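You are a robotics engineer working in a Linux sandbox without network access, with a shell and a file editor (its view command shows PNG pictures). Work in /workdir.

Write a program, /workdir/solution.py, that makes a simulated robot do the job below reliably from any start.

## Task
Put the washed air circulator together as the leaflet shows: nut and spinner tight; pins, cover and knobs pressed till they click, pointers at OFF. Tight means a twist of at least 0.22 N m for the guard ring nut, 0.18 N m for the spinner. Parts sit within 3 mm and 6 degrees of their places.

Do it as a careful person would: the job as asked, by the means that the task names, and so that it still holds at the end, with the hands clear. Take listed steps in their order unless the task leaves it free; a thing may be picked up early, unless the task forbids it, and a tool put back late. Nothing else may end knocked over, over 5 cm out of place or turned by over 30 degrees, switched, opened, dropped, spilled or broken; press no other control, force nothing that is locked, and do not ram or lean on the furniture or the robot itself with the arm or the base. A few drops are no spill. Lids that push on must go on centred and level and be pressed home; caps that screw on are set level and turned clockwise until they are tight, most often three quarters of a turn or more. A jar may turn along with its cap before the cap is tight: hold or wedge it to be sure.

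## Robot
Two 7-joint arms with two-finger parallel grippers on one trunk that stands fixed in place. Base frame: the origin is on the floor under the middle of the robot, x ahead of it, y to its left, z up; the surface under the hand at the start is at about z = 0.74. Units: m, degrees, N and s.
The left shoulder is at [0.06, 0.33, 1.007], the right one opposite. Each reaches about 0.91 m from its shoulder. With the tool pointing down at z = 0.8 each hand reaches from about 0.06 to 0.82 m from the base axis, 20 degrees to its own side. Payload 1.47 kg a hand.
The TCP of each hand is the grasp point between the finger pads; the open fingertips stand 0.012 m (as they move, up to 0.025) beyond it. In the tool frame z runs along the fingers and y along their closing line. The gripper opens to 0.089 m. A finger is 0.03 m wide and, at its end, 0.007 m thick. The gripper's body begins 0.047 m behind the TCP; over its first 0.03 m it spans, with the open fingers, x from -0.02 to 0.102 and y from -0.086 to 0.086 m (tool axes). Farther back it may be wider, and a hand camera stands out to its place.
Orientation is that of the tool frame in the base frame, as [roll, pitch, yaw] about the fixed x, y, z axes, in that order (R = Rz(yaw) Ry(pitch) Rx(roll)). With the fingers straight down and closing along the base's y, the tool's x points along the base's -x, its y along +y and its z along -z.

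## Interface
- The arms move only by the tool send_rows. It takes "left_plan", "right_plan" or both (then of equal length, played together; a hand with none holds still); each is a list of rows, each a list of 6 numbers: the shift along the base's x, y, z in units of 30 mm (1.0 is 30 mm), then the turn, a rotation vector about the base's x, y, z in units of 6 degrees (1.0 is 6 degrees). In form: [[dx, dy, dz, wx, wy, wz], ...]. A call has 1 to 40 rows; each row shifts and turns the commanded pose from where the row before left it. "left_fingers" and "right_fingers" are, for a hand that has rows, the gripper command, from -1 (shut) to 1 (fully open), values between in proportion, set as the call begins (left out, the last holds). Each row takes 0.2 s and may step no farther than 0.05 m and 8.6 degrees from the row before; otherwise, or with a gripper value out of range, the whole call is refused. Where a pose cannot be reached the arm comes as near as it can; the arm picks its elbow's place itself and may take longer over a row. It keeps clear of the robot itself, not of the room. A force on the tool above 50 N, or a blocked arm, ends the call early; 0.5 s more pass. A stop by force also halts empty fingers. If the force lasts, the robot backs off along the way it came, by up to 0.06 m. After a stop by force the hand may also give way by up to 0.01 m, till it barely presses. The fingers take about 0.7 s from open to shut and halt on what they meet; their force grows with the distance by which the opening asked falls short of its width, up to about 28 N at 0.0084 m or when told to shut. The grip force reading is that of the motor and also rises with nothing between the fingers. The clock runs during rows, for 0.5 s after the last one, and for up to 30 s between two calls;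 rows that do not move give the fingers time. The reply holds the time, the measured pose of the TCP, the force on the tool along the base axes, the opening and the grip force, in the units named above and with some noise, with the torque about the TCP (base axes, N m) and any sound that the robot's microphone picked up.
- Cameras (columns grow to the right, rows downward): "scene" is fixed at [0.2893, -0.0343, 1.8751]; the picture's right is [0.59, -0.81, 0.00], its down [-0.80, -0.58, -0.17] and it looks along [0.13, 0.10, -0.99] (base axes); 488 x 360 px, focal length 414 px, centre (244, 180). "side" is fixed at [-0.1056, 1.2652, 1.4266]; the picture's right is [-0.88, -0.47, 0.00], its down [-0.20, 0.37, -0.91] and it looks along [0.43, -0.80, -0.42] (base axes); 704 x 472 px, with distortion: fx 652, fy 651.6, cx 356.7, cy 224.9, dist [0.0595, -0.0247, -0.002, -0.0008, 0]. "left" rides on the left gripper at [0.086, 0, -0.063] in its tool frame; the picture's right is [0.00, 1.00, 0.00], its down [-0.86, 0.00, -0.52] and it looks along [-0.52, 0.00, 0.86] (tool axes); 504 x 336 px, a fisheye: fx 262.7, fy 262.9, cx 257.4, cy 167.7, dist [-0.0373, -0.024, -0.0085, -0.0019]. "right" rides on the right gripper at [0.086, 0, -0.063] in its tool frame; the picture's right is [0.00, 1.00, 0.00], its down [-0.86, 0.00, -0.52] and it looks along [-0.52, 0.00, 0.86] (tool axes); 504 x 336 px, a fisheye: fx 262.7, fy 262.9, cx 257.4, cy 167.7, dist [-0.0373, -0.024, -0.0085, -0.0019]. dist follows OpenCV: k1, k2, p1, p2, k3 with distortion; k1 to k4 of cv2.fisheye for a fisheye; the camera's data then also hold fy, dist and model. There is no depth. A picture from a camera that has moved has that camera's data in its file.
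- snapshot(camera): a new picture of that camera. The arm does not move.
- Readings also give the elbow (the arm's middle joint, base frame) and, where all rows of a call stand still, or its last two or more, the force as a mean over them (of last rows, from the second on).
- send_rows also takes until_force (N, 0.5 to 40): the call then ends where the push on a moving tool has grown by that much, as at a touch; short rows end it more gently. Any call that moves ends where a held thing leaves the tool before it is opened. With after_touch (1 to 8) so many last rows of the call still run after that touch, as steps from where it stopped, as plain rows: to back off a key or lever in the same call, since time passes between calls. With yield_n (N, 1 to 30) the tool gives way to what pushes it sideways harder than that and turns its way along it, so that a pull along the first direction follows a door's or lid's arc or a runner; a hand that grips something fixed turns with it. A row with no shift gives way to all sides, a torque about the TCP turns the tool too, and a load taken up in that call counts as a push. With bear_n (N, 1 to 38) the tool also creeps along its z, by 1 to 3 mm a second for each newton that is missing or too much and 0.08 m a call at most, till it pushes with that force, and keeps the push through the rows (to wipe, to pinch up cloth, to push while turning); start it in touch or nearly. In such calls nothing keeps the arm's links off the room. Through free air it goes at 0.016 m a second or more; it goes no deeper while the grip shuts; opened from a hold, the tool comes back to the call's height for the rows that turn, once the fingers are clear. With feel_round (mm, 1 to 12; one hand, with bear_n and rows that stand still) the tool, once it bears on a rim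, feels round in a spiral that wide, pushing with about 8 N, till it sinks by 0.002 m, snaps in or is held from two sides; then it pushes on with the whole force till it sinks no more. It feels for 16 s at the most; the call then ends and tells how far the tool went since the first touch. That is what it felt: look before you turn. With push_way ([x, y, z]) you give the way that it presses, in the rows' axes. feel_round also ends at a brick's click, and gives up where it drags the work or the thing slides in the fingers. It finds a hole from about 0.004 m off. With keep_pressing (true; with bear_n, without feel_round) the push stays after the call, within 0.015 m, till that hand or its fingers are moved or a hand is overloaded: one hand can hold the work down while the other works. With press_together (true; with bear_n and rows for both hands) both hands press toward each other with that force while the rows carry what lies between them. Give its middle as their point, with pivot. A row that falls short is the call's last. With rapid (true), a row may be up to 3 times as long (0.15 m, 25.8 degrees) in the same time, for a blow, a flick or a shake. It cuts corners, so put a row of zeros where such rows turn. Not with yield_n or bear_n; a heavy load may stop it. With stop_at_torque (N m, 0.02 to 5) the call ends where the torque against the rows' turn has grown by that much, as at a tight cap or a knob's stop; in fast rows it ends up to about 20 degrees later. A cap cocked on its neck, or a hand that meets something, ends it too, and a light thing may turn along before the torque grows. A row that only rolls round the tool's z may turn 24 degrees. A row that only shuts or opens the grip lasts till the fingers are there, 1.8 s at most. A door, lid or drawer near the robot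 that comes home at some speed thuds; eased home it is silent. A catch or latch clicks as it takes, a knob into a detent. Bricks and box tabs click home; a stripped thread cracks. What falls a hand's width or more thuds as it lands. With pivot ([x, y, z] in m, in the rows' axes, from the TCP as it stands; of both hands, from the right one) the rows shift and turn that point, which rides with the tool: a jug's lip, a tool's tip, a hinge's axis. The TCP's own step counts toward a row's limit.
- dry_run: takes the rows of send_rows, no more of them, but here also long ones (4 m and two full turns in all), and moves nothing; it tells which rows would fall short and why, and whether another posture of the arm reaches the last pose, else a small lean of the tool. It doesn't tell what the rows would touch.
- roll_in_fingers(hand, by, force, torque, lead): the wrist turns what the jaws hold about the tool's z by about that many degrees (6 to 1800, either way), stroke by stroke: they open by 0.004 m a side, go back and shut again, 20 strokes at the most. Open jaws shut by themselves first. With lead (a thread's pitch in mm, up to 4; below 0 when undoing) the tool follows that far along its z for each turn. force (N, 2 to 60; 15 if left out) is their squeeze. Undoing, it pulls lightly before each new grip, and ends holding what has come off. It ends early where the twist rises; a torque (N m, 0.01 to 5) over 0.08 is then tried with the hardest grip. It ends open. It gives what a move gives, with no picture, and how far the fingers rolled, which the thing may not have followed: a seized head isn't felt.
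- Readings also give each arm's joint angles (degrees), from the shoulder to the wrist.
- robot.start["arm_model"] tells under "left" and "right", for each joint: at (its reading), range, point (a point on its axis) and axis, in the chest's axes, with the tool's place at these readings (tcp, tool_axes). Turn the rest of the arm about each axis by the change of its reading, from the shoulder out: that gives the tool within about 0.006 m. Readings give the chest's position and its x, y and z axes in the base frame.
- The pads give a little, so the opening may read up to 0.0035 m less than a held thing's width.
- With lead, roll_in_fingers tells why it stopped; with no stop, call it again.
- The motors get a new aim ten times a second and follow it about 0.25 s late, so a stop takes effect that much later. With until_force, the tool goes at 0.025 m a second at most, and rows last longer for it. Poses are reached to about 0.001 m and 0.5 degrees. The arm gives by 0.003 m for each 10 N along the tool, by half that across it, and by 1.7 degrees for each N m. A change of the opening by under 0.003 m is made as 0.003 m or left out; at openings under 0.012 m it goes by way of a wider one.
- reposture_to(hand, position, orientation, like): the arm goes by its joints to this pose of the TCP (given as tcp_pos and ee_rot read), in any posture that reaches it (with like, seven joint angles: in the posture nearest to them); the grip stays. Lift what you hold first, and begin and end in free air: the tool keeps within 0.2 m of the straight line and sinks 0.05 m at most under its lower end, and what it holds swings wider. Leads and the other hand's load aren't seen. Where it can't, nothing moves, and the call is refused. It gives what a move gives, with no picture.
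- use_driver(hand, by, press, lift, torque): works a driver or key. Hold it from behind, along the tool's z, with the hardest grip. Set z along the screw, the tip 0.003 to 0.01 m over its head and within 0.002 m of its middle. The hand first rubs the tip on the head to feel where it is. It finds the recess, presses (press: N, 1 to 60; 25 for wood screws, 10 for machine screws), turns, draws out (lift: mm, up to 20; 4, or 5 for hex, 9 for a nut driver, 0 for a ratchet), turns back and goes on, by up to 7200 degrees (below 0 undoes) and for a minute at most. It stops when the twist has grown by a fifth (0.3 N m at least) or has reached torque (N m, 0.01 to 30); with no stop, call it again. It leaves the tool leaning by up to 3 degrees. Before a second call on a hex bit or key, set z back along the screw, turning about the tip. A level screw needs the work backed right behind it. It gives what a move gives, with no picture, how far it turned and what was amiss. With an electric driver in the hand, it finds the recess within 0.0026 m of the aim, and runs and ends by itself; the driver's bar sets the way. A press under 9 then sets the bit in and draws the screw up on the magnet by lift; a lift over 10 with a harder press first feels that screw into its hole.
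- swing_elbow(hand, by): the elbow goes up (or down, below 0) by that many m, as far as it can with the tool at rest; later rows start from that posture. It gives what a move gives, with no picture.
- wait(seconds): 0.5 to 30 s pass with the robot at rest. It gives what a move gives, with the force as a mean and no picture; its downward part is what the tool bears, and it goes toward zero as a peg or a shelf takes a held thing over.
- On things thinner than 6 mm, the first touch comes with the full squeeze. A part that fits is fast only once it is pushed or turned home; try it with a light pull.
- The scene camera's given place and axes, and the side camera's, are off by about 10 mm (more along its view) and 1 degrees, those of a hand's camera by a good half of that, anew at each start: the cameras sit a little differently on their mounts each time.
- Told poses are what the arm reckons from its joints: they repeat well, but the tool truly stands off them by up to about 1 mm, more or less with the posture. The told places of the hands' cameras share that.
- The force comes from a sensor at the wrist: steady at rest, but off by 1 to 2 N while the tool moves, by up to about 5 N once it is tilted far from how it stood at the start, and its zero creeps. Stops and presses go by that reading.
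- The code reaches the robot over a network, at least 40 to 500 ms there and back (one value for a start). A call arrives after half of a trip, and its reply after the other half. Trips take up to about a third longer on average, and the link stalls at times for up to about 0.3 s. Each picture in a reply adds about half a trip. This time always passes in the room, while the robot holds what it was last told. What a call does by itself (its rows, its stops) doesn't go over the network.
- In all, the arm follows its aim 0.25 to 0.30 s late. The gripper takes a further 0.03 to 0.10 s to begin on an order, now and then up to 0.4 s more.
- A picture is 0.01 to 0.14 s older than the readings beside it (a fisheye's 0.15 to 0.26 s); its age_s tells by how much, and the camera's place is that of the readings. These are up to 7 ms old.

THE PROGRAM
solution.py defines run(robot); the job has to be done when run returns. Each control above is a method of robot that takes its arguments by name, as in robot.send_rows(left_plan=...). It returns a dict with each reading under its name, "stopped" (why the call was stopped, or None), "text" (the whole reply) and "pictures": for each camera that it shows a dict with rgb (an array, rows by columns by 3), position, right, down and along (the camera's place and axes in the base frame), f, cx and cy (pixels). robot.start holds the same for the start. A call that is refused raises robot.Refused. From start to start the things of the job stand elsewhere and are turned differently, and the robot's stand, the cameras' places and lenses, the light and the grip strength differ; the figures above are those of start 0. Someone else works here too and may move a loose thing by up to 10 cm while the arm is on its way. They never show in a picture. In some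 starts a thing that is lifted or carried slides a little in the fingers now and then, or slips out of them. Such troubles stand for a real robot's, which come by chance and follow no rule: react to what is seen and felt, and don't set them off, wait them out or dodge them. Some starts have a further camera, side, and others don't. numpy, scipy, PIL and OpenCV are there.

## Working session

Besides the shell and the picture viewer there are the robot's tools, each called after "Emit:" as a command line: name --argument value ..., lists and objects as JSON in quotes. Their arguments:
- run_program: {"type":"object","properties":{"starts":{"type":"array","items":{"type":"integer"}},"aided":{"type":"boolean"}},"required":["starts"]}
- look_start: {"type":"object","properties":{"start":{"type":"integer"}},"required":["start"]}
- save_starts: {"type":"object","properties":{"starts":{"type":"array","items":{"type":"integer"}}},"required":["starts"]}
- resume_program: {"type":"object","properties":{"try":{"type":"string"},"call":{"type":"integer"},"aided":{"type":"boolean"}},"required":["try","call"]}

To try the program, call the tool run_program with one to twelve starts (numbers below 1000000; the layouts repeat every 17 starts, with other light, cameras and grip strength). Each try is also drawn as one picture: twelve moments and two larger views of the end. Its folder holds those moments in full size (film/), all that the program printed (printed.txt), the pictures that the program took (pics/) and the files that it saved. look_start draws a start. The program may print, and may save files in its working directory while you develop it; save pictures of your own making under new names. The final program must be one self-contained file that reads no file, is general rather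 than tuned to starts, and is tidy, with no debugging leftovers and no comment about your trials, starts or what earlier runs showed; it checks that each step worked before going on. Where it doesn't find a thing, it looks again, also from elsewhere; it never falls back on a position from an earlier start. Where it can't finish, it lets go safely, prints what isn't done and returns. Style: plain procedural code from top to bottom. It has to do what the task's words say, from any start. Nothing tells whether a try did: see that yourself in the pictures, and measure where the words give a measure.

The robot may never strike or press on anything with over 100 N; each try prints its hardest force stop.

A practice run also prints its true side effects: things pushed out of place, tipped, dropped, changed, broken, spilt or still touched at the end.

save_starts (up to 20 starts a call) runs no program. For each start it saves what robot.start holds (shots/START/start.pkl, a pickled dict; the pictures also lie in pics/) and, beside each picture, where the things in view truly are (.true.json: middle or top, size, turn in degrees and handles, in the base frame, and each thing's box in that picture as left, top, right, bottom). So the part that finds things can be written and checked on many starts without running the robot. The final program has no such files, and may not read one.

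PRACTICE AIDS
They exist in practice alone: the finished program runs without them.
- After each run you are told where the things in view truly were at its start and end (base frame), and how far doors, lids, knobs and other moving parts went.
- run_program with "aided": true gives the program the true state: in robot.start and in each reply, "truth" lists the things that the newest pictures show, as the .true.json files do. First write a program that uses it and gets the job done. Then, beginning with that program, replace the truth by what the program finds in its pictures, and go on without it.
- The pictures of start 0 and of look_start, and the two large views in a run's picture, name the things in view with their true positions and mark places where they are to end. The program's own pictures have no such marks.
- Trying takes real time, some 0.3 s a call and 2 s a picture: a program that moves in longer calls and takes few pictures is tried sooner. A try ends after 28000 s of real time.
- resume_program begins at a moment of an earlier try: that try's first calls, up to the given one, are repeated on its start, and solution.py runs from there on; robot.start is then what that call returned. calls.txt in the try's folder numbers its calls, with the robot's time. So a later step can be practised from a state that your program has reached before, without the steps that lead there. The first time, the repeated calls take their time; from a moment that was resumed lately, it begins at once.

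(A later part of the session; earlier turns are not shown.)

```bash
cd /workdir; cat src/a_base.py src/b_arm.py src/c_room.py src/d_move.py
```

```text
"""Assembles the air circulator in the order of its leaflet.

Units are m, degrees and N. A part's frame has its origin under its axis and z up as
it is fitted. A tool pose is (x, y, z, side, lean): `side` is the compass direction of
the hand's camera, `lean` swings the fingers from straight down toward that side.
"""
import cv2
import numpy as np
from scipy.optimize import differential_evolution, least_squares
from scipy.spatial.transform import Rotation

HANDS = ('left', 'right')
SIDE = {'left': 1, 'right': -1}
TABLE = 0.740
FLOORS = {'body': 0.766, 'tray': 0.744}
WIDE = 0.0888
UP = np.array([0.0, 0.0, 1.0])

# Places on the body, on a guard and on the tray that has the pins' sockets.
AXIS, PEG = (0, 0), (-0.0315, 0)
STEMS = [(-0.105, 0.045), (-0.105, -0.045)]
LUGS = [(-0.098, 0), (0.049, -0.0849), (0.049, 0.0849)]
SOCKETS = [(-0.12, -0.02), (-0.12, -0.065), (-0.12, -0.11)]

link = {}       # the robot, its last readings, the hand at work, the bench's frame, and the step's setbacks and click
aim = {}        # hand -> commanded tool frame
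free = {}       # hand -> tool frame and joint angles after the last move that was not stopped
mount = {}      # hand -> shift and turn of its camera from where it is said to be
held = {}       # hand -> (name, frame of the part in the tool frame)
where = {}      # name -> frame of a thing as last seen
fixed = set()   # the body and the parts that sit on it
turns = {}      # name -> degrees by which a threaded part has been turned on


class Setback(Exception):
    """A step did not work and has to be begun again."""


# ---------------------------------------------------------------- frames

def upright(x=0.0, y=0.0, z=0.0, yaw=0.0):
    c, s = np.cos(np.radians(yaw)), np.sin(np.radians(yaw))
    return np.array([[c, -s, 0, x], [s, c, 0, y], [0, 0, 1, z], [0, 0, 0, 1.0]])


def nudge(step):
    """The frame for a shift (m) and a rotation vector (rad)."""
    frame = np.eye(4)
    frame[:3, :3], frame[:3, 3] = Rotation.from_rotvec(step[3:]).as_matrix(), step[:3]
    return frame


def tool_frame(pose):
    pose = np.asarray(pose, float)
    side, lean = np.radians(pose[..., 3]), np.radians(pose[..., 4])
    c, s, cl, sl, zero = np.cos(side), np.sin(side), np.cos(lean), np.sin(lean), 0 * side
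    rows = [[c * cl, s, c * sl, pose[..., 0]], [s * cl, -c, s * sl, pose[..., 1]],
            [sl, zero, -cl, pose[..., 2]], [zero, zero, zero, zero + 1]]
    return np.moveaxis(np.array(rows), (0, 1), (-2, -1))


def tool_pose(frame):
    side = np.degrees(np.arctan2(frame[..., 0, 1], -frame[..., 1, 1]))
    lean = np.degrees(np.arctan2(frame[..., 2, 0], -frame[..., 2, 2]))
    return np.concatenate([frame[..., :3, 3], side[..., None], lean[..., None]], -1)


def apply(frame, points):
    return np.asarray(points, float) @ np.swapaxes(frame[..., :3, :3], -1, -2) + (
        frame[:3, 3] if frame.ndim == 2 else frame[..., None, :3, 3])


def inverse(frame):
    return np.linalg.inv(frame)


def raised(frame, height):
    return upright(z=height) @ frame


def wrap(angle):
    return (angle + 180) % 360 - 180


def heading(vector):
    return np.degrees(np.arctan2(vector[..., 1], vector[..., 0]))


def toward(angle):
    angle = np.radians(angle)
    return np.stack([np.cos(angle), np.sin(angle), 0 * angle], -1)


def length(vector):
    return np.linalg.norm(vector, axis=-1)


def dot(first, second):
    return (first * second).sum(-1)


def kind(name):
    return name.rstrip(' 0123456789')


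def forget(name):
    where.pop(name, None)
    turns.pop(name, None)
    fixed.discard(name)


# ---------------------------------------------------------------- the arms

UPPER_ARM, FOREARM, WRIST_OFFSET, HAND_LENGTH = 0.2977, 0.3511, 0.076, 0.247
UPPER_ARM_BEND, FOREARM_BEND = 10.15, 12.75
STRETCH = 0.636
PARKED = {'left': (0.38, 0.50, 1.0, 25, 5), 'right': (0.23, -0.33, 1.0, 0, 5)}
CAMERA = np.array([[0, -0.8559, -0.5172, 0.0862], [1, 0, 0, 0], [0, -0.5172, 0.8559, -0.063], [0, 0, 0, 1]])


def other(hand):
    return HANDS[hand == 'left']


def shoulder(hand):
    start = link['robot'].start
    return np.add(start['chest position'], start['arm_model'][hand]['point'][0])


def bearing(hand, point):
    return heading(np.asarray(point)[..., :3] - shoulder(hand))


def posture(hand, frames):
    """The wrist's distance from the shoulder and the joint angles that reach tool frames with the elbow up."""
    rolls = np.arange(-180, 180, 3.0)
    along = frames[..., None, :3, 2]
    out = apply(frames, toward(rolls)) - frames[..., None, :3, 3]
    wrist = frames[..., None, :3, 3] - HAND_LENGTH * along - WRIST_OFFSET * out - shoulder(hand)
    span, ahead, hinge = length(wrist), toward(heading(wrist)), np.cross(out, along)
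    rise, level = np.arcsin(wrist[..., 2] / span), np.cross(UP, ahead)
    lower, upper = (np.arccos(np.clip((span ** 2 + a ** 2 - b ** 2) / (2 * span * a), -1, 1))
                    for a, b in ((FOREARM, UPPER_ARM), (UPPER_ARM, FOREARM)))
    slope = rise - lower - np.radians(FOREARM_BEND)
    forearm = np.cos(slope)[..., None] * ahead + np.sin(slope)[..., None] * UP
    twist = np.degrees(np.arctan2(dot(np.cross(level, hinge), forearm), dot(level, hinge)))
    pitch = 90 - np.degrees(rise + upper) - UPPER_ARM_BEND
    sign = -SIDE[hand]
    joints = [sign * heading(wrist), pitch, 0 * span, 90 - np.degrees(slope) - pitch, sign * twist,
              np.degrees(np.arctan2(dot(out, -forearm), -dot(along, forearm))) % 360 - 180, -sign * (rolls + 0 * span)]
    best = np.argmin(abs(dot(hinge, forearm)) * 400 + abs(twist), -1)[..., None]
    span, *joints = (np.take_along_axis(values, best, -1)[..., 0] for values in [span] + joints)
    return span, np.stack(joints, -1)


def reckon(hand, joints):
    """The tool frames that rows of joint angles give."""
    start = link['robot'].start
    model, frames = start['arm_model'][hand], upright(*start['chest position'])
    for at, point, axis, angles in zip(model['at'], model['point'], model['axis'], joints.T):
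        turn = np.array([nudge(np.r_[point, np.radians(angle - at) * np.array(axis)]) for angle in angles])
        frames = frames @ turn @ inverse(upright(*point))
    return frames @ np.vstack([np.c_[np.transpose(model['tool_axes']), model['tcp']], [0, 0, 0, 1]])


def wall_gaps(hand, joints):
    """How much nearer the elbow, and the forearm with its bow, may come to the wall on the right."""
    swing, pitch, twist, _, roll = np.radians(np.moveaxis(joints[..., :5], -1, 0))
    points = UPPER_ARM * toward(UPPER_ARM_BEND) + np.multiply.outer([0, FOREARM / 2], toward(joints[..., 3] - FOREARM_BEND))
    out = points[..., 0] * np.sin(pitch) + points[..., 1] * np.cos(twist) * np.cos(pitch)
    aside = out * np.sin(swing) + points[..., 1] * np.sin(twist) * np.cos(swing)
    limits = np.array([0.497 + 0 * roll, 0.515 + 0.04 * np.minimum(np.sin(roll), 0)])
    return shoulder(hand)[1] - SIDE[hand] * aside - link['bench'][1, 3] + limits


def lock(hand, frames, joints):
    """How wildly the wrist rolls at a small move, as it does when it is nearly straight and the tool points out of the arm's plane."""
    skew = dot(frames[..., :3, 2], toward(90 - SIDE[hand] * joints[..., 0]))
    return np.degrees(abs(skew)) / (7 + (joints[..., 5] + 6) ** 2 / 50)


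def strain(hand, frames):
    """How awkward tool frames are for the arm; from 1 on they are out of bounds."""
    span, joints = posture(hand, frames)
    return np.max([(span - 0.56) / (STRETCH - 0.56), (0.30 - span) / 0.10, *(1 - wall_gaps(hand, joints) / 0.016),
                   abs(joints[..., 4]) / 60, (abs(joints[..., 6]) - 70) / 72, lock(hand, frames, joints),
                   (0.26 - length(frames[..., :2, 3] - PARKED[other(hand)][:2])) / 0.02, 0 * span], 0)


def within_reach(hand, poses):
    """The poses, shifted toward the shoulder if they are too far, and away from it if the elbow would meet the wall."""
    poses = np.array(poses, float)
    for _ in range(5):
        span, joints = posture(hand, tool_frame(poses))
        shift = np.clip(-4 * wall_gaps(hand, joints)[0], 0, 0.04) * (joints[..., 0] > 0) - np.maximum(span - STRETCH, 0)
        poses[..., :3] += shift[..., None] * toward(bearing(hand, poses))
    return poses


def fingertip(opening):
    """How far the fingertips stand beyond the TCP."""
    return np.sqrt(0.055 ** 2 - (opening / 2 - 0.009) ** 2) - 0.0297


def finger_points(opening, step):
    """Points on the outside of both fingers, in the tool frame."""
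    across = np.linspace(-0.015, 0.015, round(0.03 / step) + 1)
    points = [(x, y, 0) for x in across for y in (0, 0.0035)]
    for back in np.arange(0, min(10 * step, 0.046), step):
        points += [(x, 0.007 + 0.41 * back, -back) for x in across] + [(x, 0, -back) for x in (-0.015, 0.015)]
    points = np.add(points, [0, opening / 2, fingertip(opening)])
    return np.vstack([points, points * [1, -1, 1]])


def hand_points(opening, step):
    """Points on the fingers and, with some room to spare, on the gripper, its camera and the wrist."""
    across = np.linspace(-1, 1, 9) * (0.063 + 0.3 * opening)
    points = [(x, y, -0.043) for x in (-0.023, 0.023) for y in across]
    points += [(x, y, z) for x in (-0.023, 0.023) for y in across[[0, 2, 6, 8]] for z in (-0.06, -0.078)]
    points += [(x, y, z) for x, z in ((0.045, -0.07), (0.07, -0.06), (0.106, -0.045), (0.117, -0.085)) for y in (-0.022, 0, 0.022)]
    points += [0.053 * toward(a) - back * UP for a in range(0, 360, 45) for back in (0.095, 0.14, 0.19, 0.24, 0.29)]
    return np.vstack([finger_points(opening, step), points])


# ---------------------------------------------------------------- what is in the way

def block(radius, top, bottom=0.0, middle=AXIS, hollow=-1.0, sizes=(0, 0)):
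    """An upright cylinder or tube; with sizes, its round corners are drawn apart into a box."""
    return radius, top, bottom, middle, hollow, sizes


BULK = {
    'knob': [block(0.0135, 0.017)], 'nut': [block(0.025, 0.014)], 'spinner': [block(0.015, 0.018)],
    'cover': [block(0.021, 0.018)], 'socket': [block(0.011, 0.016)],
    'pin': [block(0.007, 0.027, 0.013), block(0.003, 0.013)],
    'impeller': [block(0.019, 0.026), block(0.04, 0.013), block(0.076, 0.024, hollow=0.04)],
    'rear guard': [block(0.06, 0.004), block(0.076, 0.014, hollow=0.06), block(0.09, 0.041, hollow=0.078),
                   block(0.005, 0.041, 0.03, (0.105, 0), sizes=(0.012, 0.025))] + [block(0.01, 0.041, 0.03, lug) for lug in LUGS],
    'front guard': [block(0.09, 0.012), block(0.083, 0.024), block(0.074, 0.033), block(0.06, 0.040), block(0.021, 0.054)]
    + [block(0.01, 0.009, middle=lug) for lug in LUGS],
    'body': [block(0.03, 0.026, middle=(-0.025, 0), sizes=(0.085, 0.055)), block(0.04, 0.1), block(0.016, 0.118), block(0.005, 0.161),
             block(0.005, 0.09, sizes=(0.015, 0.055))],
    'tray': [block(0.015, 0.012, hollow=0.011, sizes=(0.14, 0.15)), block(0.015, 0, -0.01, sizes=(0.14, 0.15))],
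}


def clearance(points, skip=(), from_above=False):
    """Distance of points from the table, the things on it, the leaflet and the wall.

    From above, the room under the assembly's overhang does not count as free.
    """
    local = apply(inverse(link['bench']), points)
    gaps = [0.82 * (0.135 - local[..., 0]) + 0.57 * local[..., 2], local[..., 1] + 0.60, local[..., 2] + 0.004]
    for name in set(where) - set(skip):
        local = apply(inverse(where[name]), points)
        for radius, top, bottom, middle, hollow, sizes in BULK[kind(name)]:
            out = length(np.maximum(abs(local[..., :2] - middle) - sizes, 0))
            under = bottom - local[..., 2] - (from_above and name in fixed)
            gaps.append(np.max([out - radius, hollow - out, local[..., 2] - top, under], 0))
        gaps = [np.min(gaps, 0)]
    return np.min(gaps, 0)


def outline(name):
    """Points round a part, in its own frame."""
    return np.vstack([np.r_[middle, height] + radius * toward(np.arange(0, 360, 30.0))
                      for radius, top, bottom, middle, _, _ in BULK[kind(name)] for height in (bottom, top)])


def room(hand, frames, opening=None):
    """The least clearance of the hand and its load in each of the tool frames."""
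    points, skip = hand_points(opening or float(reading(hand, 'opening')), 0.015), ()
    if hand in held:
        name, grip = held[hand]
        points, skip = np.vstack([points, apply(grip, outline(name))]), (name,)
    return clearance(apply(frames, points), skip, True).min(-1)


def floor(point):
    """The height of the body's base, the tray or the table under a point."""
    for name, frame in where.items():
        radius, _, _, middle, _, sizes = BULK[kind(name)][0]
        if kind(name) in FLOORS and length(np.maximum(abs(apply(inverse(frame), point)[:2] - middle) - sizes, 0)) < radius:
            return FLOORS[kind(name)]
    return TABLE


# ---------------------------------------------------------------- moving

def note(reply):
    link['reply'] = reply
    link['clicked'] = link.get('clicked') or 'snap' in str(reply.get('heard'))
    if not reply.get('stopped'):
        free.update({hand: (tool(hand), reading(hand, 'joint angles')) for hand in HANDS})
    return reply


def reading(hand, what):
    return np.array(link['reply'][f'{hand}_{what}'], float)


def tool(hand):
    """The measured tool frame."""
    turn = Rotation.from_euler('xyz', reading(hand, 'ee_rot'), degrees=True).as_rotvec()
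    return nudge(np.r_[reading(hand, 'tcp_pos'), turn])


def follow(hand, frames, **options):
    """Sends the hand through the frames, a row each unless they are far apart. Returns why it was stopped, if it was."""
    rows = []
    for last, frame in zip([aim[hand], *frames], frames):
        turn = Rotation.from_matrix(frame[:3, :3] @ last[:3, :3].T).as_rotvec(degrees=True)
        count = int(length((frame - last)[:3, 3]) / 0.045) + 1
        rows += [(np.r_[(frame - last)[:3, 3] / 0.03, turn / 6] / count).tolist()] * count
    for first in range(0, len(rows), 40):
        reply = note(link['robot'].send_rows(**{hand + '_plan': rows[first:first + 40]}, **options))
        if reply['stopped'] or any('out of reach' in key for key in reply):
            aim[hand] = tool(hand)
            return reply['stopped'] or 'out of reach'
    aim[hand] = frames[-1]
    return None


def glide(hand, goal, step=0.02, turn=6, rest=0, **options):
    """Moves the tool to a frame in a straight line."""
    start = aim[hand]
    shift = (goal - start)[:3, 3]
    rotation = Rotation.from_matrix(goal[:3, :3] @ start[:3, :3].T).as_rotvec()
    count = int(max(length(shift) / step, np.degrees(length(rotation)) / turn)) + 1
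    frames = []
    for share in np.arange(1, count + 1) / count:
        frames.append(nudge(np.r_[start[:3, 3] + share * shift, share * rotation]))
        frames[-1][:3, :3] = frames[-1][:3, :3] @ start[:3, :3]
    return follow(hand, frames + [goal] * rest, **options)


def fingers(hand, opening):
    follow(hand, [aim[hand]], **{hand + '_fingers': float(np.clip(2 * opening / WIDE - 1, -1, 1))})
    return float(reading(hand, 'opening'))


def route(hand, start, goal, height):
    """Three legs of poses from start to goal: up, round the shoulder at no less than the height, and down."""
    ends = np.array([start, goal])
    bearings = bearing(hand, ends)
    ends[:, 3] = wrap(ends[:, 3] - bearings)
    ends[:, 0], ends[:, 1] = length((ends[:, :3] - shoulder(hand))[:, :2]), bearings
    corners = ends[[0, 0, 1, 1]]
    corners[1:3, 2] = np.maximum(corners[1:3, 2], height)
    legs = []
    for a, b in zip(corners, corners[1:]):
        out, swing, rise, turn, lean = b - a
        count = max(length([out, np.radians(swing) * max(a[0], b[0]), rise]) / 0.025, np.hypot(turn + swing, lean) / 6.5)
        leg = np.linspace(a, b, int(count) + 2)[1:]
        leg[:, 3] += leg[:, 1]
        leg[:, :2] = (shoulder(hand) + leg[:, :1] * toward(leg[:, 1]))[:, :2]
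        legs.append(within_reach(hand, leg))
    return legs


def reposture(hand, frame, joints, halvings=0):
    """Takes the tool to a frame by the arm's joints. A way that tips the load too far to be allowed is gone in stages."""
    angles = Rotation.from_matrix(frame[:3, :3]).as_euler('xyz', degrees=True)
    try:
        note(link['robot'].reposture_to(hand=hand, position=frame[:3, 3].tolist(), orientation=angles.tolist(), like=joints.tolist()))
    except link['robot'].Refused:
        if not halvings:
            raise
        middle = (reading(hand, 'joint angles') + joints) / 2
        return reposture(hand, reckon(hand, middle[None])[0], middle, halvings - 1) or reposture(hand, frame, joints, halvings - 1)
    aim[hand] = tool(hand)
    return link['reply']['stopped']


def short_cut(hand, frame, least):
    """Whether the joints can run straight to a tool frame, with that much room round the hand and the arm off the wall."""
    now, then = reading(hand, 'joint angles'), posture(hand, frame)[1]
    joints = np.linspace(now, then, int(abs(then - now).max() / 5) + 3)
    gaps, frames = wall_gaps(hand, joints).min(0), reckon(hand, joints)
    return (gaps.min() > min(gaps[0], gaps[-1], 0) - 0.002 and frames[:, 2, 3].min() > frames[[0, -1], 2, 3].min() - 0.04
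            and room(hand, frames).min() > least)


def swing_over(hand, frames, least):
    """Takes the tool along frames by the joints, as the elbow wanders off in rows. Returns why it was stopped, if it was."""
    stop = None
    while len(frames) and not stop:
        count, start = next((count for count in range(len(frames), 1, -1) if short_cut(hand, frames[count - 1], least)), 1), aim[hand]
        try:
            stop = reposture(hand, frames[count - 1], posture(hand, frames[count - 1])[1], 2 * (count > 1 and hand in held))
        except link['robot'].Refused:
            stop = follow(hand, frames[:count]) if aim[hand] is start else glide(hand, frames[count - 1])
        frames = frames[count:]
    return stop


def climb(hand, frames, least):
    """Takes the tool straight up or down along frames: in rows, but by the joints where the wrist would flip over."""
    if lock(hand, frames, posture(hand, frames)[1]).max() > 0.6:
        return swing_over(hand, frames, least) or follow(hand, frames[[-1, -1]])
    return follow(hand, [*frames, frames[-1]])


def travel(hand, goal):
    """Takes the hand and its load to a tool frame, about as low as clears everything on the way."""
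    start, end = tool_pose(aim[hand]), tool_pose(goal)
    stretch = length((end - start)[:3]) / 0.05 + abs(wrap(end[3] - start[3])) / 30 + abs(end[4] - start[4]) / 10
    least = max(min(0.025, *(room(hand, np.array([aim[hand], goal])) - 0.002)), 0.02 * min(stretch, 1))
    for height in np.arange(min(start[2], end[2]), 1.12, 0.01):
        up, across, down = (tool_frame(leg) for leg in route(hand, start, end, height))
        if room(hand, across).min() >= least + 0.008 * (stretch > 1):
            break
    if stretch > 1 or abs(reading(hand, 'joint angles')[2]) > 20:
        stop = height > start[2] and climb(hand, up, least - 0.004) and link['reply']['stopped']
        stop = stop or swing_over(hand, across, least - 0.004) or climb(hand, down, least - 0.004)
    else:
        stop = follow(hand, [*up, up[-1], *across, across[-1], *down, down[-1]])
    if stop:
        raise Setback(f'the {hand} arm was stopped on its way: {stop}')


def park(hand):
    """Takes the hand up and out to its own side."""
    spot = tool_frame(PARKED[hand])
    if length((aim[hand] - spot)[:3, 3]) > 0.01:
        link['hand'] = hand
        travel(hand, spot)


def leave_wall():
    """Swings the right arm straight ahead, which takes its elbow off the wall from the first moment."""
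    joints = reading('right', 'joint angles') * [0, 1, 0, 1, 0, 1, 0]
    reposture('right', reckon('right', joints[None])[0], joints)


def call_on(hand):
    """Makes room for a hand."""
    park(other(hand))
    link['hand'] = hand
```

```bash
cd /workdir; cat src/e_see.py src/f_fit.py src/g_find.py src/j_pins.py src/j_turn.py | cut -c1-200
```

```text
# ---------------------------------------------------------------- cameras

def view_of(hand, picture):
    turn = Rotation.from_matrix(np.stack([picture['right'], picture['down'], picture['along']], 1))
    rgb = picture['rgb'].astype(np.float32)
    lit = rgb[rgb.min(-1) > 40]
    rgb /= np.median(lit / lit.mean(-1, keepdims=True), 0)
    told = nudge(np.r_[picture['position'], turn.as_rotvec()])
    return dict(picture, rgb=rgb, hand=hand, told=told, tool=told @ inverse(CAMERA), opening=float(reading(hand, 'opening')))


def snap(hand):
    return view_of(hand, link['robot'].snapshot(camera=hand)['pictures'][hand])


def look(hand, point, distance, turn=0, lean=25):
    """A picture of a point from about that distance, turn from the arm's bearing and lean; after a setback, from another side."""
    options, turn = [], turn + (0, 20, -20)[link['setbacks'] % 3]
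    for share in (1, 0.6, 0.2):
        for extra in (0, 0.03, 0.06, 0.1):
            for more in (0, -8, 8, -16, 16, -26, 26, -36, 36, -50):
                frame = tool_frame([0, 0, 0, bearing(hand, point) + share * turn, np.clip(lean + more, -25, 66)])
                options.append(upright(*(point - apply(frame @ CAMERA, (distance + extra) * UP))) @ frame)
    options = np.array(options)
    travel(hand, options[np.argmin(np.maximum(strain(hand, options), 0.85) + 10 * (room(hand, options, WIDE) < 0.02))])
    if reading(hand, 'opening') < WIDE - 0.005:
        fingers(hand, WIDE)
    return snap(hand)


def eye(view):
    return view['told'] @ nudge(mount[view['hand']])


def project(view, points):
    """Fisheye pixels of points that are given in the camera's frame."""
    radius = length(points[..., :2]) + 1e-12
    angle = np.minimum(np.arctan2(radius, points[..., 2]), 1.25)
    bent = angle * np.polyval(np.r_[view['dist'][::-1], 1], angle ** 2)
    return points[..., :2] * (bent / radius)[..., None] * [view['f'], view['fy']] + [view['cx'], view['cy']]


def in_sight(view, points):
    """Which points lie in the picture and not behind the gripper."""
    pixels = project(view, apply(inverse(eye(view)), points))
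    seen = (pixels > 5).all(-1) & (pixels < np.array(view['rgb'].shape[1::-1]) - 6).all(-1)
    seen &= length(pixels - [view['cx'], view['cy']]) < 0.92 * view['f']
    origin = (inverse(view['tool']) @ eye(view))[:3, 3]
    rays = apply(inverse(view['tool']), points) - origin + 1e-9
    tip, half = fingertip(view['opening']), view['opening'] / 2
    boxes = [((-0.016, half - 0.0008, -0.1), (0.016, half + 0.008, tip + 0.001)),
             ((-0.016, half, -0.1), (0.016, half + 0.016, tip - 0.006)),
             ((-0.018, half - 0.006, -0.1), (0.018, half + 0.03, tip - 0.034)),
             ((-0.03, 0, -0.1), (0.03, 0.08, -0.04))]
    for box in boxes:
        for mirror in ([1, 1, 1], [1, -1, 1]):
            ends = (np.multiply(box, mirror) - origin) / rays[..., None, :]
            seen &= ends.min(-2).max(-1) > np.minimum(ends.max(-2).min(-1), 1)
    return seen


def sample(view, pixels):
    pixels = pixels.astype(np.float32)
    return cv2.remap(view['rgb'], pixels[..., 0], pixels[..., 1], cv2.INTER_CUBIC)


def colours(view, points):
    return sample(view, project(view, apply(inverse(eye(view)), points)))


# ---------------------------------------------------------------- shapes and how they are fitted to pictures

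# Weights on red, green and blue that tell a part from what lies round it.
LIGHT, DARK, BLUE, ORANGE, RED = (0.33, 0.33, 0.33), (-0.33, -0.33, -0.33), (-1, 0, 1), (1, 0, -1), (1, -0.5, -0.5)
BLACK = (0.4, 0, -1.1)

# Cylinders (tint, middle, radius, bottom, top) show their outline and hide what is behind them.
POSTS = {
    'body': [(DARK, AXIS, 0.0155, 0.100, 0.118), (None, AXIS, 0.040, 0.05, 0.100), (None, AXIS, 0.005, 0.1, 0.161),
             (RED, PEG, 0.0017, 0.100, 0.107), (None, (0, 0.047), 0.015, 0.026, 0.09), (None, (0, -0.047), 0.015, 0.026, 0.09)],
    'knob': [(BLUE, AXIS, 0.0133, 0.001, 0.016)],
    'nut': [(BLACK, AXIS, 0.0252, 0.0005, 0.014)],
    'spinner': [(ORANGE, AXIS, 0.0147, 0.001, 0.017)],
    'cover': [(BLUE, AXIS, 0.0207, 0.008, 0.0157), (BLUE, AXIS, 0.014, 0, 0.008)],
    'pin': [(ORANGE, AXIS, 0.0068, 0.013, 0.0262), (ORANGE, AXIS, 0.0025, 0.0008, 0.013)],
}
# Circles (tint inside, middle, radius, height, half): half is 1 for the near, -1 for the far one, 0 for both.
RIM = [(BLUE, AXIS, 0.0892, 0.0405, -1)] + [ring for lug in LUGS for ring in ((DARK, lug, 0.003, 0.040, 0), (BLUE, lug, 0.0095, 0.040, -1))]
RINGS = {
    'body': [(LIGHT, AXIS, 0.040, 0.100, -1)],
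    'nut': [(DARK, AXIS, 0.0164, 0.014, -1), (LIGHT, AXIS, 0.025, 0.014, 1)],
    'socket': [(LIGHT, AXIS, 0.011, 0.016, 0), (DARK, AXIS, 0.0033, 0.016, 0)],
    'impeller': [(DARK, AXIS, 0.0037, 0.026, 0), (LIGHT, AXIS, 0.019, 0.026, 0)],
    'rear guard': [(BLUE, AXIS, 0.040, 0.003, 0), (ORANGE, AXIS, 0.0166, 0.0027, 0), (RED, PEG, 0.0053, 0.003, 0),
                   *RIM],
    'rim': RIM,
    'front guard': [(LIGHT, AXIS, 0.021, 0.054, 0), (DARK, AXIS, 0.0142, 0.0535, 0), (LIGHT, AXIS, 0.0893, 0.005, 1)]
    + [(DARK, lug, 0.003, 0.009, 0) for lug in LUGS] + [(LIGHT, lug, 0.0095, 0.009, -1) for lug in LUGS],
}
# Rounded boxes (tint, middle, half sizes, corner radius, height, half).
PLATES = {'body': [(LIGHT, (-0.025, 0), (0.114, 0.084), 0.029, 0.025, -1)],
          'tray': [(LIGHT, AXIS, (0.155, 0.165), 0.015, 0.011, -1)],
          'pointer': [(LIGHT, (-0.0076, 0), (0.0055, 0.0013), 0.0013, 0.0174, 0)]}


def crosses(points, origin, post, reach):
    """Whether rays from the origin through the points meet a cylinder within `reach` times their length."""
    _, middle, radius, bottom, top = post
    rays, start = points - origin + 1e-9, origin[:2] - middle
    ends = (np.array([bottom + 2e-4, top - 2e-4]) - origin[2]) / rays[:, 2:]
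    first, last = ends.min(1), np.minimum(ends.max(1), reach)
    nearest = np.clip(-(rays[:, :2] @ start) / (rays[:, :2] ** 2).sum(1), first, last)
    return (first < last) & (length(start + nearest[:, None] * rays[:, :2]) < radius - 2e-4)


def edges(shape, origin):
    """The edge points of a shape that show from the origin, with their tangents, outward normals and tints."""
    found = []

    def rim(tint, middle, radius, height, half, sizes=(0, 0)):
        normals = toward(np.linspace(0, 360, int(16 + radius * 700), endpoint=False) + 3)
        points = np.r_[middle, height] + radius * normals + np.sign(normals) * np.r_[sizes, 0]
        for axis in np.flatnonzero(sizes[::-1]):
            for normal in (np.eye(3)[axis], -np.eye(3)[axis]):
                run = np.linspace(-1, 1, 14)[:, None] * np.eye(3)[1 - axis] * sizes[1 - axis]
                points = np.r_[points, np.r_[middle, height] + normal * (sizes[axis] + radius) + run]
                normals = np.r_[normals, normal + 0 * run]
        keep = half * ((origin - points) * normals).sum(1) >= 0
        found.append((points[keep], np.cross(UP, normals[keep]), normals[keep], tint))

    for ring in RINGS.get(shape, []):
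        rim(*ring)
    for tint, middle, sizes, radius, height, half in PLATES.get(shape, []):
        rim(tint, middle, radius, height, half, np.subtract(sizes, radius))
    posts = POSTS.get(shape, [])
    for tint, middle, radius, bottom, top in (post for post in posts if post[0]):
        rim(tint, middle, radius, top, np.sign(top - origin[2]))
        rim(tint, middle, radius, bottom, np.sign(origin[2] - bottom))
        spread = np.degrees(np.arccos(min(radius / length(origin[:2] - middle), 1)))
        normals = toward(heading(origin[:2] - middle) + np.repeat([-spread, spread], 5))
        heights = np.tile(np.linspace(bottom, top, 7)[1:-1], 2)
        found.append((np.r_[middle, 0] + radius * normals + heights[:, None] * UP, UP + 0 * normals, normals, tint))
    points, tangents, normals = (np.vstack([edge[i] for edge in found]) for i in range(3))
    tints = np.vstack([np.tile(edge[3], (len(edge[0]), 1)) for edge in found])
    keep = np.ones(len(points), bool)
    for post in posts:
        keep &= ~crosses(points, origin, post, 1 if shape in RINGS else 9)
    return points[keep], tangents[keep], normals[keep], tints[keep]


def match(view, name, frame, window):
    """Looks across each edge point for the picture's edge: points, their edges' pixels and normals, and how many were sought."""
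    to_camera = inverse(eye(view)) @ frame
    points, tangents, normals, tints = edges(kind(name), inverse(to_camera)[:3, 3])
    pixels, ahead, outside = (project(view, apply(to_camera, points + 1e-4 * way)) for way in (0, tangents, normals))
    along = (ahead - pixels) / (length(ahead - pixels)[:, None] + 1e-12)
    across = along[:, ::-1] * [1, -1]
    across *= np.sign(((outside - pixels) * across).sum(1))[:, None]
    steps = np.arange(-window - 1, window + 1.1, 0.5)
    lines = pixels[:, None] + steps[:, None] * across[:, None]
    profile = sum((sample(view, lines + k * along[:, None]) * tints[:, None]).sum(-1) for k in (-1, 0, 1)) / 3
    fall = profile[:, :-2] - profile[:, 2:]
    peak = np.argmax(fall[:, 1:-1] * np.exp(-0.5 * (steps[2:-2] / window) ** 2), 1)
    before, top, after = (fall[np.arange(len(peak)), peak + k] for k in range(3))
    offset = steps[peak + 2] + 0.5 * np.clip(0.5 * (before - after) / np.minimum(before - 2 * top + after, -1e-6), -1, 1)
    seen = in_sight(view, apply(frame, points))
    good = seen & (top > 3)
    return points[good], (pixels + offset[:, None] * across)[good], across[good], seen.sum()


LOOSE, FLAT, SLIDE = (0.02, 0.02, 0.01, 0.02, 0.02, 0.2), (0.02, 0.02, 0, 0, 0, 0.2), (0.02, 0.02, 0, 0, 0, 0)


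def fit(name, frame, views, play=SLIDE, windows=(8, 5, 3, 2), about=None, calibrate=False):
    """Moves a thing's frame onto its edges in the views, within its play along and about the axes of `about`.

    With calibrate, the camera's mount is fitted too. Returns the frame and the share of its edges that agree.
    """
    hand, about = views[0]['hand'], frame if about is None else about
    local = inverse(about) @ frame
    play = np.r_[play, np.array([0.01] * 3 + [0.02] * 3) * calibrate]
    values = np.r_[np.zeros(6), mount[hand]]
    loose = play > 0

    def misfit(chosen):
        values[loose] = chosen
        gaps = []
        for view, (points, pixels, across, _) in zip(views, matches):
            to_camera = inverse(view['told'] @ nudge(values[6:])) @ about @ nudge(values[:6]) @ local
            gaps.append(dot(project(view, apply(to_camera, points)) - pixels, across))
        return np.concatenate(gaps + [chosen / play[loose]])

    for window in windows:
        matches = [match(view, name, about @ nudge(values[:6]) @ local, window) for view in views]
        result = least_squares(misfit, values[loose], loss='cauchy', f_scale=max(0.35, window / 6), x_scale=play[loose], max_nfev=10)
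        gaps = misfit(result.x)[:-loose.sum()]
        mount[hand] = values[6:].copy()
    return about @ nudge(values[:6]) @ local, (abs(gaps) < 0.8).sum() / max(sum(found[3] for found in matches), 12)


# ---------------------------------------------------------------- finding things in a picture

CYAN = (-1, 1, 0)
# Pairs of circles (tint, middle, height, inner radius, outer radius) between which a thing stands out.
MARKS = {
    'body': [(DARK, AXIS, 0.109, 0.008, 0.030)] * 2 + [(LIGHT, (x, y), 0.025, 0.018, 0.042) for x in (-0.11, 0.06) for y in (-0.055, 0.055)],
    'tray': [(LIGHT, (x, y), 0.008, 0.014, 0.036) for x in (-0.13, 0.13) for y in (-0.14, 0.14)],
    'knob': [(BLUE, AXIS, 0.009, 0.010, 0.020)],
    'cover': [(BLUE, AXIS, 0.012, 0.018, 0.027)],
    'spinner': [(ORANGE, AXIS, 0.009, 0.012, 0.021)],
    'pin': [(ORANGE, AXIS, 0.007, 0.005, 0.013)],
    'nut': [(DARK, AXIS, 0.008, 0.020, 0.031), (DARK, AXIS, 0.008, 0.020, 0.004)],
    'impeller': [(CYAN, AXIS, 0.026, 0.013, 0.086), (CYAN, AXIS, 0.015, 0.06, 0.086), (LIGHT, AXIS, 0.026, 0.01, 0.001)],
    'rear guard': [(BLUE, AXIS, 0.003, 0.022, 0.011), (BLUE, AXIS, 0.038, 0.086, 0.1)],
    'front guard': [(LIGHT, AXIS, 0.054, 0.018, 0.008), (LIGHT, AXIS, 0.007, 0.086, 0.097)],
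}
# What tells a thing's turn: (tint, radius, height, where it lies in the thing's frame).
POINTERS = {'knob': (LIGHT, 0.008, 0.0174, [180]), 'rear guard': (RED, 0.0315, 0.003, [180]),
            'front guard': (LIGHT, 0.104, 0.009, [180, -60, 60]), 'pin': (ORANGE, 0.015, 0.007, [180])}


def shade(view, points, tint):
    return np.log(np.maximum(colours(view, points), 0) + 8) @ np.array(tint, np.float32)


def spots(view, shape, around, reach, step=0.003):
    """Frames near `around` at which a thing stands out in the view, the likeliest first, with their scores."""
    across = np.arange(-reach, reach + 1e-9, step)
    grid = np.stack(np.meshgrid(across, across, [0]), -1)[:, :, 0]
    ring = toward(np.arange(0, 360, 30.0))
    score = np.zeros(grid.shape[:2], np.float32)
    for tint, middle, height, inner, outer in MARKS[shape]:
        middles = apply(around, grid + np.r_[middle, height])
        within, without = (shade(view, (middles[:, :, None] + r * ring).reshape(len(grid), -1, 3), tint) for r in (inner, outer))
        if not sum(tint):
            without = np.maximum(without, 0)
        contrast = np.tanh((within - without) / 0.5).reshape(score.shape + (-1,)).mean(-1)
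        score += contrast * in_sight(view, middles) / len(MARKS[shape])
    smooth = cv2.GaussianBlur(score, (0, 0), 0.7)
    peaks = (smooth == cv2.dilate(smooth, np.ones((5, 5)))) & (score > 0.15)
    order = np.argsort(-score[peaks])
    return [(around @ upright(*at), value) for at, value in zip(grid[peaks][order], score[peaks][order])]


def turned(view, shape, frame):
    """The frame, turned about its axis to where the thing's pointer is seen."""
    if shape not in POINTERS:
        return frame
    tint, radius, height, angles = POINTERS[shape]
    turns = np.arange(-180, 180.0) / len(angles)
    points = apply(frame, radius * toward(turns[:, None] + angles) + height * UP)
    values, seen = shade(view, points, tint), in_sight(view, points)
    values = np.where(seen, values, np.median(values)).mean(1)
    weights = np.maximum(values - (values.max() + np.median(values)) / 2, 0) * (abs(wrap((turns - turns[values.argmax()]) * len(angles))) < 40)
    return frame @ upright(yaw=heading(weights @ toward(turns * len(angles))) / len(angles))


# ---------------------------------------------------------------- the pins

PINS = [name for name in PARTS if kind(name) == 'pin']


def sockets():
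    return [frame for name, frame in where.items() if kind(name) == 'socket']


def pin_hand(name):
    return 'left' if where[name][1, 3] > 0.15 else 'right'


def pin_from(name, views):
    """How a pin lies or stands where its head was seen, and the share of its edges that agree."""
    head = apply(where[name], HEAD)
    guesses = [lying(upright(*head[:2], floor(head), yaw)) for yaw in range(0, 360, 30)]
    guesses += [raised(frame, 0.003) for frame in sockets() if length((frame[:3, 3] - head)[:2]) < 0.02]
    fits = [max((refit(name, guess, views, (8, 5, 3, 2)) for guess in guesses), key=lambda found: found[1])]
    frame = fits[0][0]
    if not stands(frame) and clearance(apply(frame, np.outer([0, 0.004, 0.008], UP)), PINS).min() < 0.002:
        fits += [refit(name, lying(bed(frame), tilt), views, (8, 5, 3, 2)) for tilt in (8, 14, 20, 26)]
    return max(fits, key=lambda found: found[1])


def study_pins(name):
    """Looks closely at a pin, and at the sockets and other pins that lie near it."""
    hand = pin_hand(name)
    call_on(hand)
    point = apply(where[name], HEAD)
    views = [look(hand, point, 0.17, turn, lean) for turn, lean in ((55, 0), (-55, 0), (0, 30))]
    for socket in [thing for thing in where if kind(thing) == 'socket' and length(where[thing][:3, 3] - point) < 0.1]:
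        frame, share = fit('socket', where[socket], views, SLIDE, (5, 3, 2))
        if share > 0.5:
            where[socket] = frame
    for near in [pin for pin in PINS if pin in set(where) - fixed and length(apply(where[pin], HEAD) - point) < 0.07]:
        frame, share = pin_from(near, views)
        if share > 0.4:
            where[near] = frame
        elif near == name:
            del where[name]
            raise Setback('the pin is not where it was')


def bed(frame):
    """The upright frame on the floor under a lying pin's head, with the stem along its -x."""
    head = apply(frame, HEAD)
    return upright(*head[:2], floor(head), heading(frame[:3, 2]))


def slanted_grips():
    """Tool frames, in a lying pin's frame, that take its head from so far behind that it can be turned upright."""
    grips = [tips_at(np.array([0.002, 0, 0.0015]), 180, lean, 0.014, -0.015) for lean in (57, 62, 52)]
    return inverse(lying(np.eye(4))) @ np.array(grips)


# Ways to pinch a lying pin: across its head, end to end, and by the head's two faces above the stem. Each has the hand's turn
# from the pin's axis, the width, the two spots to be pressed, how far askew the hand may be, how far the fingertips may go
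# past the spots, and the cost of a poor hold.
PINCHES = [(turn + flip, width, np.array(spots), skew, depths, risk) for turn, width, spots, skew, depths, risk in (
    (0, 0.014, [(0, -0.007, 0.02), (0, 0.007, 0.02)], 25, (0.0015, 0.008), 0),
    (90, 0.027, [(0, 0, 0), (0, 0, 0.027)], 42, (0.0015, 0.008), 0),
    (90, 0.014, [(-0.006, 0, 0.013), (-0.006, 0, 0.027)], 25, (0.002, 0.003), 0.8)) for flip in (0, 180)]


def pin_grips(settings, hand, name, turn, width, spots):
    """Costs, tool frames and gaps of grips on a lying pin; in a narrow place only a corner of the pads gets round it.

    The settings are the hand's skew and lean, how far the spots lie in from the pads' tips and off their middle,
    and how far along the head it is taken.
    """
    pin, (skew, lean, deep, offset, along) = where[name], settings
    spots = apply(pin, spots + np.outer(along * (turn % 180 == 0), UP)[:, None])
    frames = tool_frame(np.c_[spots.mean(1), heading(pin[:3, 2]) + turn + skew, lean])
    corners = [(0, side * radius, z) for side in (-1, 1) for radius, z in ((0.003, 0.027 - width), (0.007, 0.013), (0.007, 0.027))]
    across = apply(inverse(frames) @ pin, corners)[..., 1]
    frames[:, :3, 3] = apply(frames, np.c_[-offset, (across.max(1) + across.min(1)) / 2, deep - fingertip(width)][:, None])[:, 0]
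    gaps, on_pad, shut = np.ptp(across, axis=1) + 0.004, apply(inverse(frames), spots), finger_points(width, 0.003)
    points = apply(frames, shut + np.sign(shut * [0, 1, 0]) * (gaps - width)[:, None, None] / 2)
    margins = [np.minimum(0.015 - abs(on_pad[..., 0]), fingertip(width) - on_pad[..., 2]).min(1),
               clearance(np.hstack([points, apply(frames, shut)]), fixed | {name}).min(1),
               3 * (points[..., 2].min(1) - bed(pin)[2, 3]),
               clearance(apply(frames, hand_points(width, 0.03)[len(finger_points(width, 0.03)):]), [name], True).min(1)]
    costs = (np.maximum(1 - np.array(margins) / 0.0045, 0) ** 2).sum(0) + 0.7 * np.clip(1 - margins[1] / 0.001, 0, 1)
    return costs + 0.3 * burden(strain(hand, frames)) + abs(skew) / 100 + abs(lean) / 300, frames, gaps


def any_grip(hand, name):
    """The tool frame, width, gap and depth that get round a lying pin best, and how far the fingers swivel it as they shut."""
    options = []
    for *pinch, skew, depths, risk in PINCHES[:6 if where[name][2, 2] > -0.05 else 4]:
        bounds = [(-skew, skew), (-30, 56), depths, (-0.0135, 0.0135), (-0.005, 0.005)]
        best = differential_evolution(lambda settings: pin_grips(settings, hand, name, *pinch)[0], bounds, maxiter=25, popsize=20,
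                                      seed=DICE, polish=False, updating='deferred', vectorized=True)
        costs, frames, gaps = pin_grips(best.x[:, None], hand, name, *pinch)
        options.append((costs[0] + risk + whim(), frames[0], pinch[1], gaps[0], best.x[2], best.x[0] * (pinch[0] % 180 == 0)))
    return min(options, key=lambda option: option[0])[1:]


def lay_out(name):
    """Takes a lying pin from wherever it is and lays it in the open, with its stem pointing away from the right arm."""
    hand = pin_hand(name)
    frame, width, gap, depth, swivel = any_grip(hand, name)
    grip, slanted = inverse(lying(bed(where[name]) @ upright(yaw=swivel))) @ frame, slanted_grips()[0]
    points = [apply(where['tray 1'], (x, y, 0.004)) for x in (-0.03, 0.02, 0.07) for y in (-0.07, 0, 0.07)]
    turns_off = np.array([0, 15, -15, 30, -30, 60, -60, 90, -90, 135, -135, 180])
    spots = np.array([lying(upright(*point, bearing('right', point) + 180 + turn)) for point in points for turn in turns_off])
    costs = 3 * burden(strain(hand, spots @ grip), crowding(spots @ grip, width, width + 0.02, [name]))
    costs += np.minimum(burden(strain('right', spots @ slanted), crowding(spots @ slanted, 0.014, 0.04, [name])), 5)
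    costs += np.tile(abs(turns_off), len(points)) / 36
    hopeful = np.argsort(costs)[:25]
    ways = [tool_frame(route(hand, tool_pose(frame), tool_pose(spot @ grip), 0.83)[1]) for spot in spots[hopeful]]
    spot = spots[hopeful[np.argmin(costs[hopeful] + [burden(strain(hand, way).max()) for way in ways])]]
    call_on(hand)
    fingers(hand, gap)
    travel(hand, raised(frame, 0.04))
    grasp(hand, name, frame, width, max(depth, 0.002), 0.002)
    if glide(hand, raised(aim[hand], 0.005), step=0.002, rest=2) or push(hand)[2] < -1.2:
        glide(hand, frame, step=0.002)
        let_go(hand)
        raise Setback('the pin does not come free')
    lift(hand, 0.025)
    travel(hand, raised(spot @ grip, 0.025))
    settle(hand, raised(spot @ grip, 0.012))
    bear_down(hand, raised(spot @ grip, 0.002), 2)
    let_go(hand, spot)


def line_up(hand):
    """Turns a hand that points away from its arm into the arm's plane, so that the wrist can bend through straight without rolling."""
    pose = tool_pose(raised(aim[hand], 0.03))
    roll, bend = reading(hand, 'joint angles')[4:6]
    if bend < 0 and abs(roll) > 15:
        travel(hand, tool_frame([*pose[:3], bearing(hand, pose), pose[4]]))


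def stand_up(name):
    """Stands a lying pin in the first free socket that is handy."""
    taken = [frame[:3, 3] for pin, frame in where.items() if pin in PINS and stands(frame)]
    empty = [all_round(raised(frame, 0.010)) for frame in sockets() if all(length(frame[:3, 3] - point) > 0.015 for point in taken)]
    for _ in range(3):
        cost, hand, grip, seat = min((choose(name, slanted_grips(), seats, ['right']) for seats in empty), key=lambda way: max(way[0], 2.5))
        if cost < 3.2 and where[name][2, 2] > -0.05:
            pick(hand, name, grip)
            line_up(hand)
            insert(hand, seat, 0.006, 0.0025)
            return let_go(hand, raised(seat, -0.007))
        lay_out(name)
        study_pins(name)
    raise Setback('the pin does not come to lie in the open')


def next_pin(name):
    """Gives the name to the handiest loose pin: one that stands, else the one with most room round it."""
    find(name)
    ring = 0.02 * toward(np.arange(0, 360, 30.0))
    best = max((pin for pin in PINS if pin in where and pin not in fixed),
               key=lambda pin: stands(where[pin]) + np.minimum(clearance(apply(where[pin], HEAD) + ring, [pin]), 0.01).mean())
    where[best], where[name] = where[name], where[best]


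# ---------------------------------------------------------------- an impeller that has fallen on its face

def upside_down(name):
    """Whether the blades, seen from above, sweep the wrong way round. Turns the impeller's frame to one of them."""
    hand, angles = half(where[name]), np.arange(0, 360, 3.0)
    call_on(hand)
    view = look(hand, apply(where[name], 0.013 * UP), 0.22, 0, 31)
    confirm(name, view)
    rings = apply(where[name], np.multiply.outer([0.04, 0.068], toward(angles)) + 0.013 * UP)
    inner, outer = shade(view, rings, CYAN) @ np.exp(5j * np.radians(angles))
    where[name] = where[name] @ upright(yaw=np.angle(inner, deg=True) / 5)
    return np.angle(outer / inner, deg=True) < -30


def pass_over(name, giver, grip):
    """Takes the hub with the pads' corners between the blades and holds it out for the other hand, which gets it by its top."""
    taker, (width, gap, _), way = other(giver), GRIPS[name], SIDE[giver]
    by_foot = np.array([tips_at(0.018 * UP, side, 45, width, -0.015) for side in range(-10, 350, 36)])
    frames = where[name] @ by_foot
    pick(giver, name, by_foot[np.argmin(burden(strain(giver, frames), crowding(frames, width, gap, [name])) + whim(len(frames)))])
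    travel(giver, tool_frame([0.55, 0.15 * way, 1.05, 60 * way, -60]))
    frames = all_round(load(giver) @ nudge([0, 0, 0.026, np.pi, 0, 0])) @ grip
    frame = frames[frames[:, 2, 0].argmax()]
    fingers(taker, gap)
    travel(taker, frame @ upright(z=-0.1))
    sweep(taker, frame @ upright(z=-0.03))
    glide(taker, frame, step=0.005, rest=2, until_force=3)
    taken = abs(fingers(taker, 0) - width) < 0.003
    empty = giver if taken else taker
    if taken:
        del held[giver]
        held[taker] = name, inverse(tool(taker)) @ frame @ inverse(grip)
    fingers(empty, gap)
    sweep(empty, aim[empty] @ upright(z=-0.04))
    sweep(taker, frame @ upright(z=-0.1))
    call_on(other(empty))
    if not taken:
        raise Setback('the impeller did not pass from hand to hand')


def fit_turned_over(name, seat, depth):
    giver, grips = half(where[name]), upright_grips(name)
    taker, frames = other(giver), where['body'] @ seat @ grips
    grip = grips[np.argmin(burden(strain(taker, frames), crowding(frames, *GRIPS[name][:2], [name])) + tool_pose(frames)[:, 4] / 60)]
    locate(taker)
    pass_over(name, giver, grip)
    where[name] = where['body'] @ seat
    travel(taker, raised(where[name], depth + 0.012) @ grip)
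    regard(taker, resting=True)
    insert(taker, where[name], depth)
    fixed.add(name)
    let_go(taker, where[name])
```

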